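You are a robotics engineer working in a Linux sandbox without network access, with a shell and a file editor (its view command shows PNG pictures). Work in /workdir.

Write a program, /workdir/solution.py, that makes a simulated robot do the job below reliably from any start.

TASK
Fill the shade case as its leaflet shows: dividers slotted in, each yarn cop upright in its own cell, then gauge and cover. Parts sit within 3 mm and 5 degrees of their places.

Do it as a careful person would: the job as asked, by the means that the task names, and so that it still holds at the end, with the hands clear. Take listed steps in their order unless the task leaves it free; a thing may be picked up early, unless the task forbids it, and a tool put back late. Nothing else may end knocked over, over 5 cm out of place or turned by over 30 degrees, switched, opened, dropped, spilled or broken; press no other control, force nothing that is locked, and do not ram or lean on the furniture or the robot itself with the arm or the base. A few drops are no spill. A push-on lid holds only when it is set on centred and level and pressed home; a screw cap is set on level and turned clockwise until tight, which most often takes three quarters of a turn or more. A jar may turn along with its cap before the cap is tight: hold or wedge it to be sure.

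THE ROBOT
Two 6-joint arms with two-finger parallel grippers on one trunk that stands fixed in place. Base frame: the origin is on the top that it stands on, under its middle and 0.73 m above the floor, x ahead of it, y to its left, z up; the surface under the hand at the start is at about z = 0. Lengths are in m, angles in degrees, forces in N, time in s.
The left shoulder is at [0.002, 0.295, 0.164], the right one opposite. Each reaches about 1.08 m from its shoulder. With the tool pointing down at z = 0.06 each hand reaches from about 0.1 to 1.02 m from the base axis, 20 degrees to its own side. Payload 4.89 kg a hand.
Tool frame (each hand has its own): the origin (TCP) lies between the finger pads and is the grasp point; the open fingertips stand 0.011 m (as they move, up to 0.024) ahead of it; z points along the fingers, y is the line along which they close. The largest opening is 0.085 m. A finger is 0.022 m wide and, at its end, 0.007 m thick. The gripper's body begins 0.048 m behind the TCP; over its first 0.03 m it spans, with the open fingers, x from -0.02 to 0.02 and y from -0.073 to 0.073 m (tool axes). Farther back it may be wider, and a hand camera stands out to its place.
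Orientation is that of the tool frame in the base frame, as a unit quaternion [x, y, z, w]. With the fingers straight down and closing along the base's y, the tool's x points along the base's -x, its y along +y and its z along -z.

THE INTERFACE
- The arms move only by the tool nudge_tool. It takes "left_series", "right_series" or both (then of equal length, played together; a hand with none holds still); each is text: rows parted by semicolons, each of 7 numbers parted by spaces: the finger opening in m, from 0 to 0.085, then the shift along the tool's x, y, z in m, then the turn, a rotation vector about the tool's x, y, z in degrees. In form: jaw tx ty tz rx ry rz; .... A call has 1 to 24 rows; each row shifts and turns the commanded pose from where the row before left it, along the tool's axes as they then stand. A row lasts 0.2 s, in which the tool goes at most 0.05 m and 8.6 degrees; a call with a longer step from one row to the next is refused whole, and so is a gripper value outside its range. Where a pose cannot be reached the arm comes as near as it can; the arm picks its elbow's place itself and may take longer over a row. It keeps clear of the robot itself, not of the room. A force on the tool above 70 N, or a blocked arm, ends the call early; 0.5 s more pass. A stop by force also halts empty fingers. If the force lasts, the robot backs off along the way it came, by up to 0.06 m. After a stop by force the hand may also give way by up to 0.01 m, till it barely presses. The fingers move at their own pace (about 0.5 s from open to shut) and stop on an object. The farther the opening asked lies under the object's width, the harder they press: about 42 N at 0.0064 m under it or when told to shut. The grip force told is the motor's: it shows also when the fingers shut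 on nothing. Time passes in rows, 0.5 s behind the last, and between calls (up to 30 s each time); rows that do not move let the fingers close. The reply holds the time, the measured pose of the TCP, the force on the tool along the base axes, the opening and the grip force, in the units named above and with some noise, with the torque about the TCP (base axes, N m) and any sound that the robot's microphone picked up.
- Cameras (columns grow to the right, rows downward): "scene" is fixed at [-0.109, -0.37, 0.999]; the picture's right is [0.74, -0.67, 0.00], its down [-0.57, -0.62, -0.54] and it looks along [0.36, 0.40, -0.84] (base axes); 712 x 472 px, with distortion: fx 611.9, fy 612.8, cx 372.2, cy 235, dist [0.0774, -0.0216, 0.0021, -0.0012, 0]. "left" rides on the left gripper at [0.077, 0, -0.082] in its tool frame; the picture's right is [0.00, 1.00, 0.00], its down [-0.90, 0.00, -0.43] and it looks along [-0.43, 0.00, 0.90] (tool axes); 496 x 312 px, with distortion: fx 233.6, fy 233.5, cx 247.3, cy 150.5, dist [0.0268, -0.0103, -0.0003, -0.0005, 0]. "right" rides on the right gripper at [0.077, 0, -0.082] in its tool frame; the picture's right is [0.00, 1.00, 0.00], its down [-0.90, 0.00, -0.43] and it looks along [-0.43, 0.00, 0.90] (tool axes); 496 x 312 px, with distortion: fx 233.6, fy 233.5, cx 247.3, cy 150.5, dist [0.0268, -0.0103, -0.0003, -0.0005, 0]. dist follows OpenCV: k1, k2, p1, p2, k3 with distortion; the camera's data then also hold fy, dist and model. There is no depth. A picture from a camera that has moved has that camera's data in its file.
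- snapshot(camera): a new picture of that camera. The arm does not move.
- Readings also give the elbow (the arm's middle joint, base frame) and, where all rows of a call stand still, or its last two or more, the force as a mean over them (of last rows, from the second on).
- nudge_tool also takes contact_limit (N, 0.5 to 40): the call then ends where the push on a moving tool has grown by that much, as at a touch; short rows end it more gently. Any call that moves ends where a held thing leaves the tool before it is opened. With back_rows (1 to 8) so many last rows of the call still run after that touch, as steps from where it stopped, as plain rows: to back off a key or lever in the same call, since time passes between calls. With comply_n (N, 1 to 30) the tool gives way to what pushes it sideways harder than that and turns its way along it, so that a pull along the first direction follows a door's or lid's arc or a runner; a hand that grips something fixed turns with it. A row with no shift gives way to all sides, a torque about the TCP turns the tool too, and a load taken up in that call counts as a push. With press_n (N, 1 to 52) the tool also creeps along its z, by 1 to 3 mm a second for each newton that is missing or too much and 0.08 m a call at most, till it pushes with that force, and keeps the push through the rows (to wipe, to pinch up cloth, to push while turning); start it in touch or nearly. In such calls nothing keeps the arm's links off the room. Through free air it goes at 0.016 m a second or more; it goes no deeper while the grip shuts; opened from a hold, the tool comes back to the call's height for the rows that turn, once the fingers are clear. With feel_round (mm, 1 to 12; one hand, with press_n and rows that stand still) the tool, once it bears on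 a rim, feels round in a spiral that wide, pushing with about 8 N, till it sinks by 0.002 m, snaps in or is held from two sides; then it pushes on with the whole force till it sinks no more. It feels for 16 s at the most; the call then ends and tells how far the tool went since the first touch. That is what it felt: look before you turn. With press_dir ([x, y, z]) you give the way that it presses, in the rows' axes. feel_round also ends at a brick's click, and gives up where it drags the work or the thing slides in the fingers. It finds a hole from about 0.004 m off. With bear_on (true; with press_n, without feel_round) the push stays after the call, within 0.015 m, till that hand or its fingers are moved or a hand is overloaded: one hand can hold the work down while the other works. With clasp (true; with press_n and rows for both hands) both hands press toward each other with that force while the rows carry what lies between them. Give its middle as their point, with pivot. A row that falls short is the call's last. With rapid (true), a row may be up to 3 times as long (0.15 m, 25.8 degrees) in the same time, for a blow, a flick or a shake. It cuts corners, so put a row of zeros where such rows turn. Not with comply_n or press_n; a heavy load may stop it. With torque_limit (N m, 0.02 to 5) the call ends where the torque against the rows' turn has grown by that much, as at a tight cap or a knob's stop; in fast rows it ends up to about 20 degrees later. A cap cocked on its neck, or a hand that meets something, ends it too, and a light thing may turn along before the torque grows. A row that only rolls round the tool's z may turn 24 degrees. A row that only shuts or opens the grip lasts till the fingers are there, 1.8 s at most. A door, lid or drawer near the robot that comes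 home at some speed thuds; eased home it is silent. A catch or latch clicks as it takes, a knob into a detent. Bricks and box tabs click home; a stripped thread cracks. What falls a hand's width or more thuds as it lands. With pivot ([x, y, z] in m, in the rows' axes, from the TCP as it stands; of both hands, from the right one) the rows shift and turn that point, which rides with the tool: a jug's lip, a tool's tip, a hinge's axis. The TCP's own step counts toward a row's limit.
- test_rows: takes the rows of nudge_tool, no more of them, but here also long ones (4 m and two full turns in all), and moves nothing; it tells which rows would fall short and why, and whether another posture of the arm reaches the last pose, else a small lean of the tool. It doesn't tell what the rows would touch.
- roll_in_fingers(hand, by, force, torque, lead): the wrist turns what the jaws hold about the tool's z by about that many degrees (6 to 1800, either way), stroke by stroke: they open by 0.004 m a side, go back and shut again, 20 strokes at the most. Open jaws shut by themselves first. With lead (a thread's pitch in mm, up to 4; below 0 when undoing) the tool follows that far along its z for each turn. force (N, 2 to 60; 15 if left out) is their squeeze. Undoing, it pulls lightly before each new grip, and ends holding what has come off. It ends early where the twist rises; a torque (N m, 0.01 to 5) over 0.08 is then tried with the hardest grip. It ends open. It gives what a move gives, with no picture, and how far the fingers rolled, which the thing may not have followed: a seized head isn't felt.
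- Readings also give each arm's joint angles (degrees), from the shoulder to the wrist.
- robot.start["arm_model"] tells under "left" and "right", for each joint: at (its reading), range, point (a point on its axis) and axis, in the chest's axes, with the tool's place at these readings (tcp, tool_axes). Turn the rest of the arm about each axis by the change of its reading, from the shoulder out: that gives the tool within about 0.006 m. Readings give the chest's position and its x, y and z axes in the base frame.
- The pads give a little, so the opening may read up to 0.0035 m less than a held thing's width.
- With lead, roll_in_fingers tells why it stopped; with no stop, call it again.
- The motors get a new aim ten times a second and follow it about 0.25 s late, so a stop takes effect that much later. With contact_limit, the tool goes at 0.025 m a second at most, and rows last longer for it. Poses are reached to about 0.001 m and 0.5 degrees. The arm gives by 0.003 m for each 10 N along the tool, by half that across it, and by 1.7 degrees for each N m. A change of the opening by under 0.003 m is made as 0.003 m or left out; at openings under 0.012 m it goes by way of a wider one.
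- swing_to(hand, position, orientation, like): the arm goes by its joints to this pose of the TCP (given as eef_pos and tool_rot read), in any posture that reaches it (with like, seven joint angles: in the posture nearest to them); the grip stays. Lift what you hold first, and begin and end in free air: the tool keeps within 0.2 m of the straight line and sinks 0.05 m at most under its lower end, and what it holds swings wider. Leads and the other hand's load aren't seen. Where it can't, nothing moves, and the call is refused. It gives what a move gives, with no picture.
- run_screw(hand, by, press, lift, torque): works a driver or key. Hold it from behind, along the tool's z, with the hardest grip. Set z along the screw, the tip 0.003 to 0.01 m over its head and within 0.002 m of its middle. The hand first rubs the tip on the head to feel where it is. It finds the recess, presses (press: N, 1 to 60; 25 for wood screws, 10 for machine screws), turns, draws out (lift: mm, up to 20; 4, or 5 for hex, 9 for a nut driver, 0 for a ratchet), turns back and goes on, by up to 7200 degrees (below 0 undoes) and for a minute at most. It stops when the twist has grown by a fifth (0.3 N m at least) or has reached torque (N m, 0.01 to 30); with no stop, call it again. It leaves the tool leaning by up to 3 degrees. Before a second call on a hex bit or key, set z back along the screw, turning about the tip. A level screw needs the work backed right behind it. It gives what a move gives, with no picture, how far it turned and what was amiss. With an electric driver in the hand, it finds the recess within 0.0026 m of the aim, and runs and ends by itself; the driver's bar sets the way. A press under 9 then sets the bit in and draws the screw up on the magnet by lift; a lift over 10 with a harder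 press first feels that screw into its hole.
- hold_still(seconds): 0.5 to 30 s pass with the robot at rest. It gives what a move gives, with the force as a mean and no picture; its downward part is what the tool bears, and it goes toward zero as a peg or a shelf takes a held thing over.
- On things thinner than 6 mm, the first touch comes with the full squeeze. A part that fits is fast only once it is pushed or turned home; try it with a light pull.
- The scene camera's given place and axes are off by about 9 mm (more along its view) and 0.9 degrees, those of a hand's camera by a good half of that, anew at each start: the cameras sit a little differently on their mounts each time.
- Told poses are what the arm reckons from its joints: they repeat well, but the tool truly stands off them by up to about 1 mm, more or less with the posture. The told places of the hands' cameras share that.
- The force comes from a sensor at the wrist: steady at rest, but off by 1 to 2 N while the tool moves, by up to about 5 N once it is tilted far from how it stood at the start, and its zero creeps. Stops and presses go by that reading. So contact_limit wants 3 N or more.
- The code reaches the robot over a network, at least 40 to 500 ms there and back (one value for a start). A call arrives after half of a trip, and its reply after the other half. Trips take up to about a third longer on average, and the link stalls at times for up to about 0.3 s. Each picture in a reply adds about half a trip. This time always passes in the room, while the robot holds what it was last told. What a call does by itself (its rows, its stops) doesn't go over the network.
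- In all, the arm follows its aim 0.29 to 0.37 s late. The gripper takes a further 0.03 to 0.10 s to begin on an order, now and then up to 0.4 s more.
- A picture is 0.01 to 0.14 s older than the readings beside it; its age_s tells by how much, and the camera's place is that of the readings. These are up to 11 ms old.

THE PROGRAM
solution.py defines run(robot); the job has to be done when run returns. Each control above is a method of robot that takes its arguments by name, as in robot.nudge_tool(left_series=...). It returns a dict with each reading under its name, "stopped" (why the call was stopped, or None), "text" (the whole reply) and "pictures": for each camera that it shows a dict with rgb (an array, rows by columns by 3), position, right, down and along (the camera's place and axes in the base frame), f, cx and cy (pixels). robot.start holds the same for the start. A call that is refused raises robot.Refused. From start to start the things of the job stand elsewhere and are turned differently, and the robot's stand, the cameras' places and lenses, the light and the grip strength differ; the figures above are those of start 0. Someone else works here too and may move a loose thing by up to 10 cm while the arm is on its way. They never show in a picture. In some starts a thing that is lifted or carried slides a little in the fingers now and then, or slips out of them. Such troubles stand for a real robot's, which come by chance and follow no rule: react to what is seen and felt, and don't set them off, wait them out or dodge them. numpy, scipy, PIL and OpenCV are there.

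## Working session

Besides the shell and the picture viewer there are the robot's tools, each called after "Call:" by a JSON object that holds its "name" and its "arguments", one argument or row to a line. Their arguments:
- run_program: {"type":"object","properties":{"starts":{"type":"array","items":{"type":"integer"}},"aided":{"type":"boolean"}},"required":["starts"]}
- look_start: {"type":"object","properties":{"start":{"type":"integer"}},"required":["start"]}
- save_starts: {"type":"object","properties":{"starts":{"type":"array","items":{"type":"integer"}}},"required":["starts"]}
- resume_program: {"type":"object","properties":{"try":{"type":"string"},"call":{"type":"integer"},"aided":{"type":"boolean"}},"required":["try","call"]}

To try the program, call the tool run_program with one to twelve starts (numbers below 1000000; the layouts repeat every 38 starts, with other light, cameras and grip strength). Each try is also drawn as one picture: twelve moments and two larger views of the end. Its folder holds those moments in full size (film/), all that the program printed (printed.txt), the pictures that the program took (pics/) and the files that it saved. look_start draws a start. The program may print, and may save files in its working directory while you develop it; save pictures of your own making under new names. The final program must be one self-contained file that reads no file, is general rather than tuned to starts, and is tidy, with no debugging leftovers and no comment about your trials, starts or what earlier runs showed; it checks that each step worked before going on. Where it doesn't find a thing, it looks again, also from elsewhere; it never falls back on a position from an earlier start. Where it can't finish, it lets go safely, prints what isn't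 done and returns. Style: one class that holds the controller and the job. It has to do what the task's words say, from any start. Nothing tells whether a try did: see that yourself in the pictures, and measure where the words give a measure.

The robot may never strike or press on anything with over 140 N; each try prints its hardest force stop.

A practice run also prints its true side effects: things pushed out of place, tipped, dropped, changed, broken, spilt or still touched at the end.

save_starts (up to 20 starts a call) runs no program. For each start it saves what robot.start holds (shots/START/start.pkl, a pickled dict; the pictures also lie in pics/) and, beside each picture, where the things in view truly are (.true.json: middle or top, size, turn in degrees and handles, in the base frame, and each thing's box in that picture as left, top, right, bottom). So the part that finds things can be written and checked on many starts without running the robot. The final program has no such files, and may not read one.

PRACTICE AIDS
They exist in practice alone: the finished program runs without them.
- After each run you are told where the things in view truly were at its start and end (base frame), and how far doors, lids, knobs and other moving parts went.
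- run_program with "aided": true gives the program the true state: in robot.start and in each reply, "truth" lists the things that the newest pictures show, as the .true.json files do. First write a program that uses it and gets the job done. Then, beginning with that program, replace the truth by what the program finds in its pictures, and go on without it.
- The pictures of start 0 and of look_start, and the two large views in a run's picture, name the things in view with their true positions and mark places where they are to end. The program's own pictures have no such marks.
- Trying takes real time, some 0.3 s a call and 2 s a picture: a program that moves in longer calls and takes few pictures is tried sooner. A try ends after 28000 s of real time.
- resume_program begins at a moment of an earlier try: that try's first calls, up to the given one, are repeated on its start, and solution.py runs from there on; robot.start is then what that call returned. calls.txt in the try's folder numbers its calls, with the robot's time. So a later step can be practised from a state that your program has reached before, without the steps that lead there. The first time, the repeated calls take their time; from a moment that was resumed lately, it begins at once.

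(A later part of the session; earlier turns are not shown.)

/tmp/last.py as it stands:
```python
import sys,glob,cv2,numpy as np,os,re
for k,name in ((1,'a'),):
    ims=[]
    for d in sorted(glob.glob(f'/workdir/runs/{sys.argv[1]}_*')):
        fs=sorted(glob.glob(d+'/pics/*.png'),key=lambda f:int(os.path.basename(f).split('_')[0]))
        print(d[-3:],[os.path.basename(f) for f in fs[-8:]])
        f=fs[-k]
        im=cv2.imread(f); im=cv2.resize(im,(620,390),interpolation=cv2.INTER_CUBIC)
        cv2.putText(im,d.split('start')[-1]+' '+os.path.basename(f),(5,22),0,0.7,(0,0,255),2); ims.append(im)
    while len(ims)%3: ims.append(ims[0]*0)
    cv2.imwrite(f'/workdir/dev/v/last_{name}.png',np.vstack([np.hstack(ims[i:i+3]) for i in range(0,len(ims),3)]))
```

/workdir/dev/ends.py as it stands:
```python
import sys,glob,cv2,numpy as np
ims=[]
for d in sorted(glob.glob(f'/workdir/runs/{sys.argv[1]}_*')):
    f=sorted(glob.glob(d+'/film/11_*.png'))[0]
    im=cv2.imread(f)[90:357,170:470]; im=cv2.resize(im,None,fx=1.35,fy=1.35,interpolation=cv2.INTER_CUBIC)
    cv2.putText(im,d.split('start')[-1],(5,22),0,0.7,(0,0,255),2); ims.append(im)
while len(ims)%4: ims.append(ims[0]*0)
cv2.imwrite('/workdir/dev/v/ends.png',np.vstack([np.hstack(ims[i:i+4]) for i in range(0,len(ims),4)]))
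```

```bash
cd /workdir; python /tmp/last.py 044 >/dev/null; (cd dev && python ends.py 044 2>/dev/null || (cd .. && python ends.py 044)); cmp solution.py runs/044_start223/solution.py && echo same; grep -c "Lost hold" runs/043_*/printed.txt runs/044_*/printed.txt | grep -v ":0"; grep -h "May stand\|Stopped\|Not done" runs/043_*/printed.txt runs/044_*/printed.txt; grep -n -B12 -A6 "Lost hold" solution.py
```

```text
same
runs/043_start200/printed.txt:2
runs/043_start203/printed.txt:4
runs/043_start209/printed.txt:2
runs/044_start213/printed.txt:1
runs/044_start215/printed.txt:2
runs/044_start222/printed.txt:2
runs/044_start223/printed.txt:1
1674-        return offsets
1675-
1676-    # ------------------------------------------------------------ picking and placing
1677-
1678-    def holding(self, hand):
1679-        """Tells whether the hand still has its part; if not, the part's place is no longer known."""
1680-        part = self.held[hand]
1681-        if part:
1682-            width = WIDTH[part.kind] + wider(part.kind, part.grip)
1683-            if abs(self.opening(hand) - width + 0.001) > (0.002 if width < 0.01 else 0.0038):
1684-                part.last = frame((self.measured(hand) @ part.grip)[:3, 3], part.last[:3, :3])
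1685-                self.held[hand], part.slipped = None, True
1686:                print(f"Lost hold of the {part.name}.")
1687-        return self.held[hand] is not None
1688-
1689-    def pick(self, part, plans):
1690-        """Takes a part by the first of the plans that can be reached and lifts it clear; returns the hand that has it."""
1691-        def way():
1692-            return way_in(part.kind, part.pose @ plan.turned, part.pose @ plan.turned @ inverse(plan.grip))
```

View /workdir/dev/v/last_a.png

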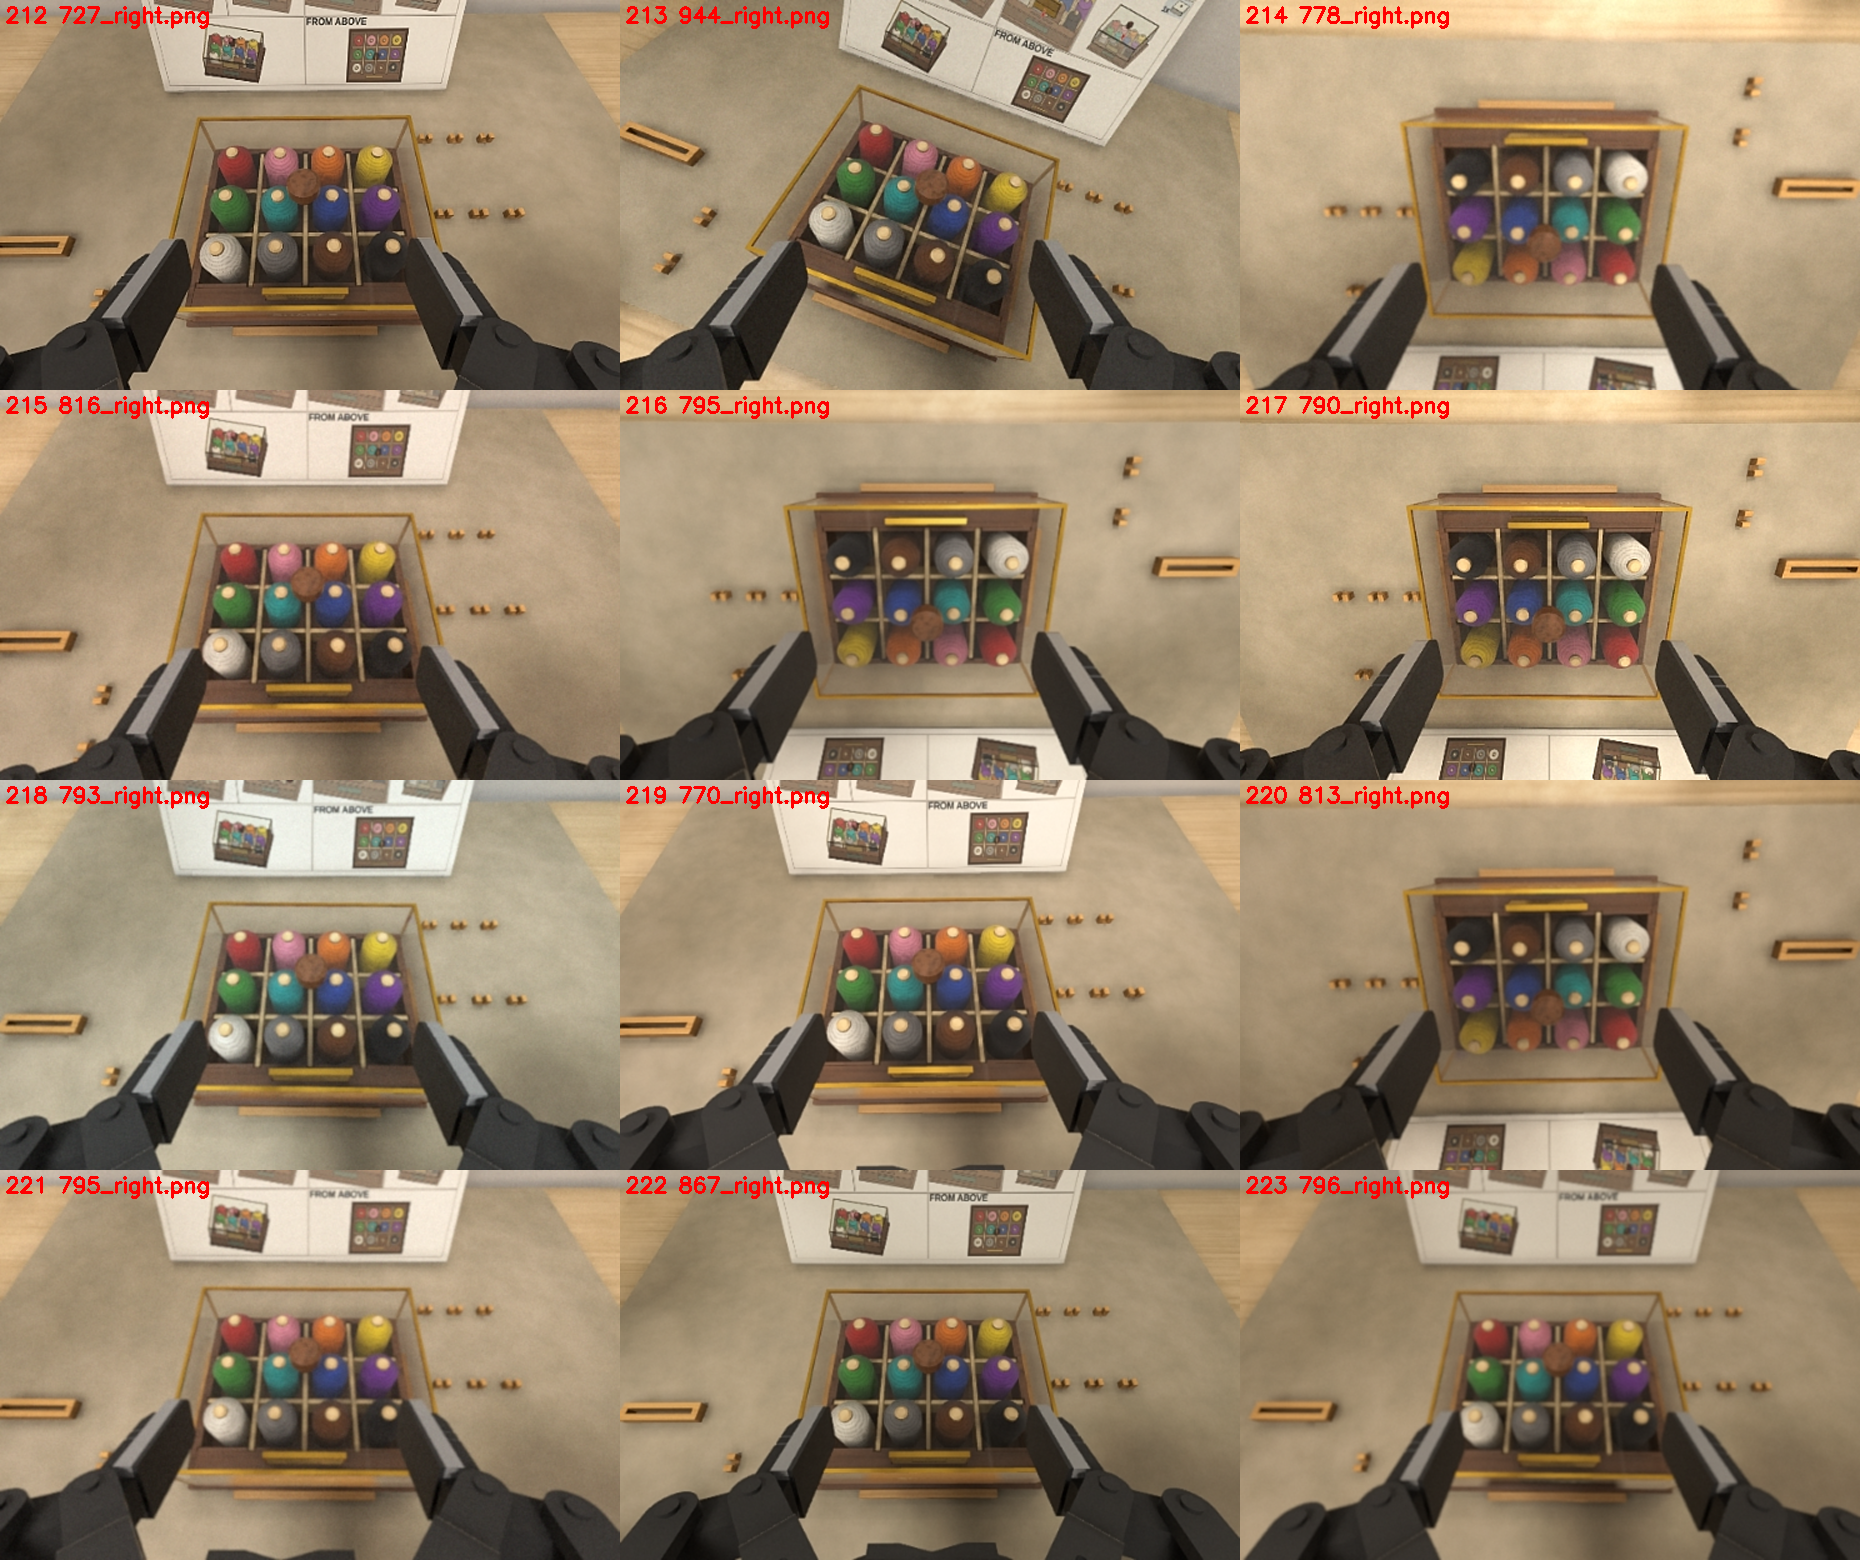

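View /workdir/dev/v/ends.png

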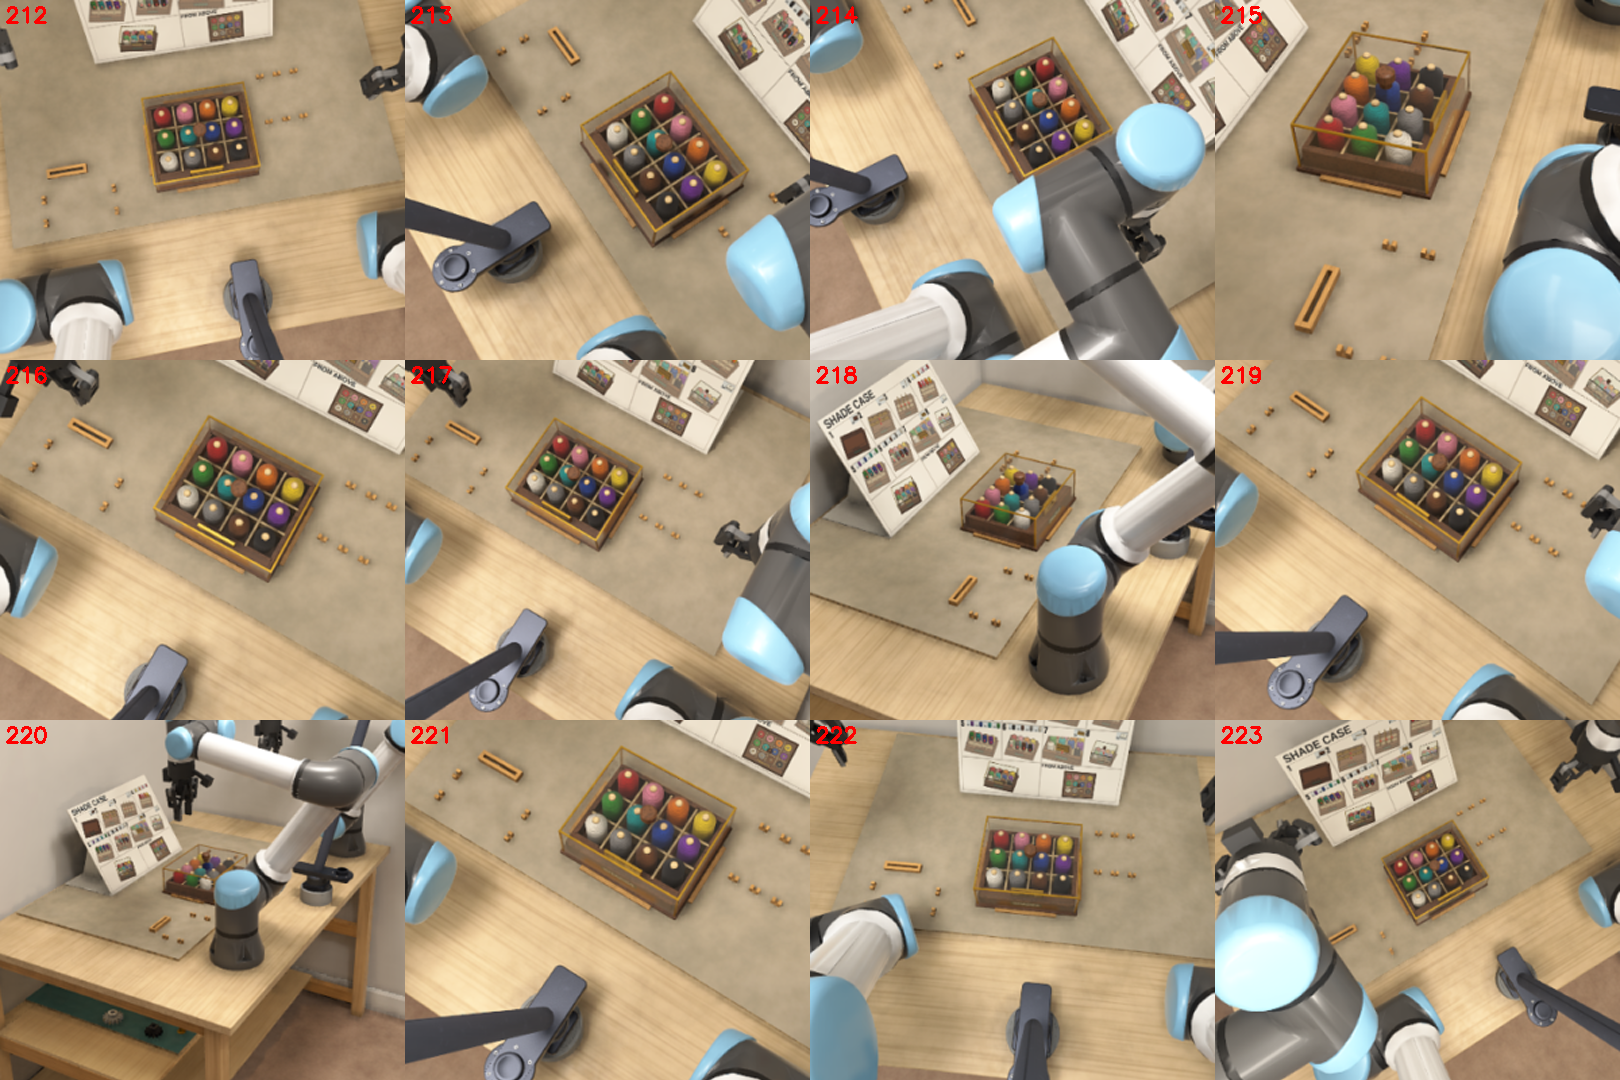

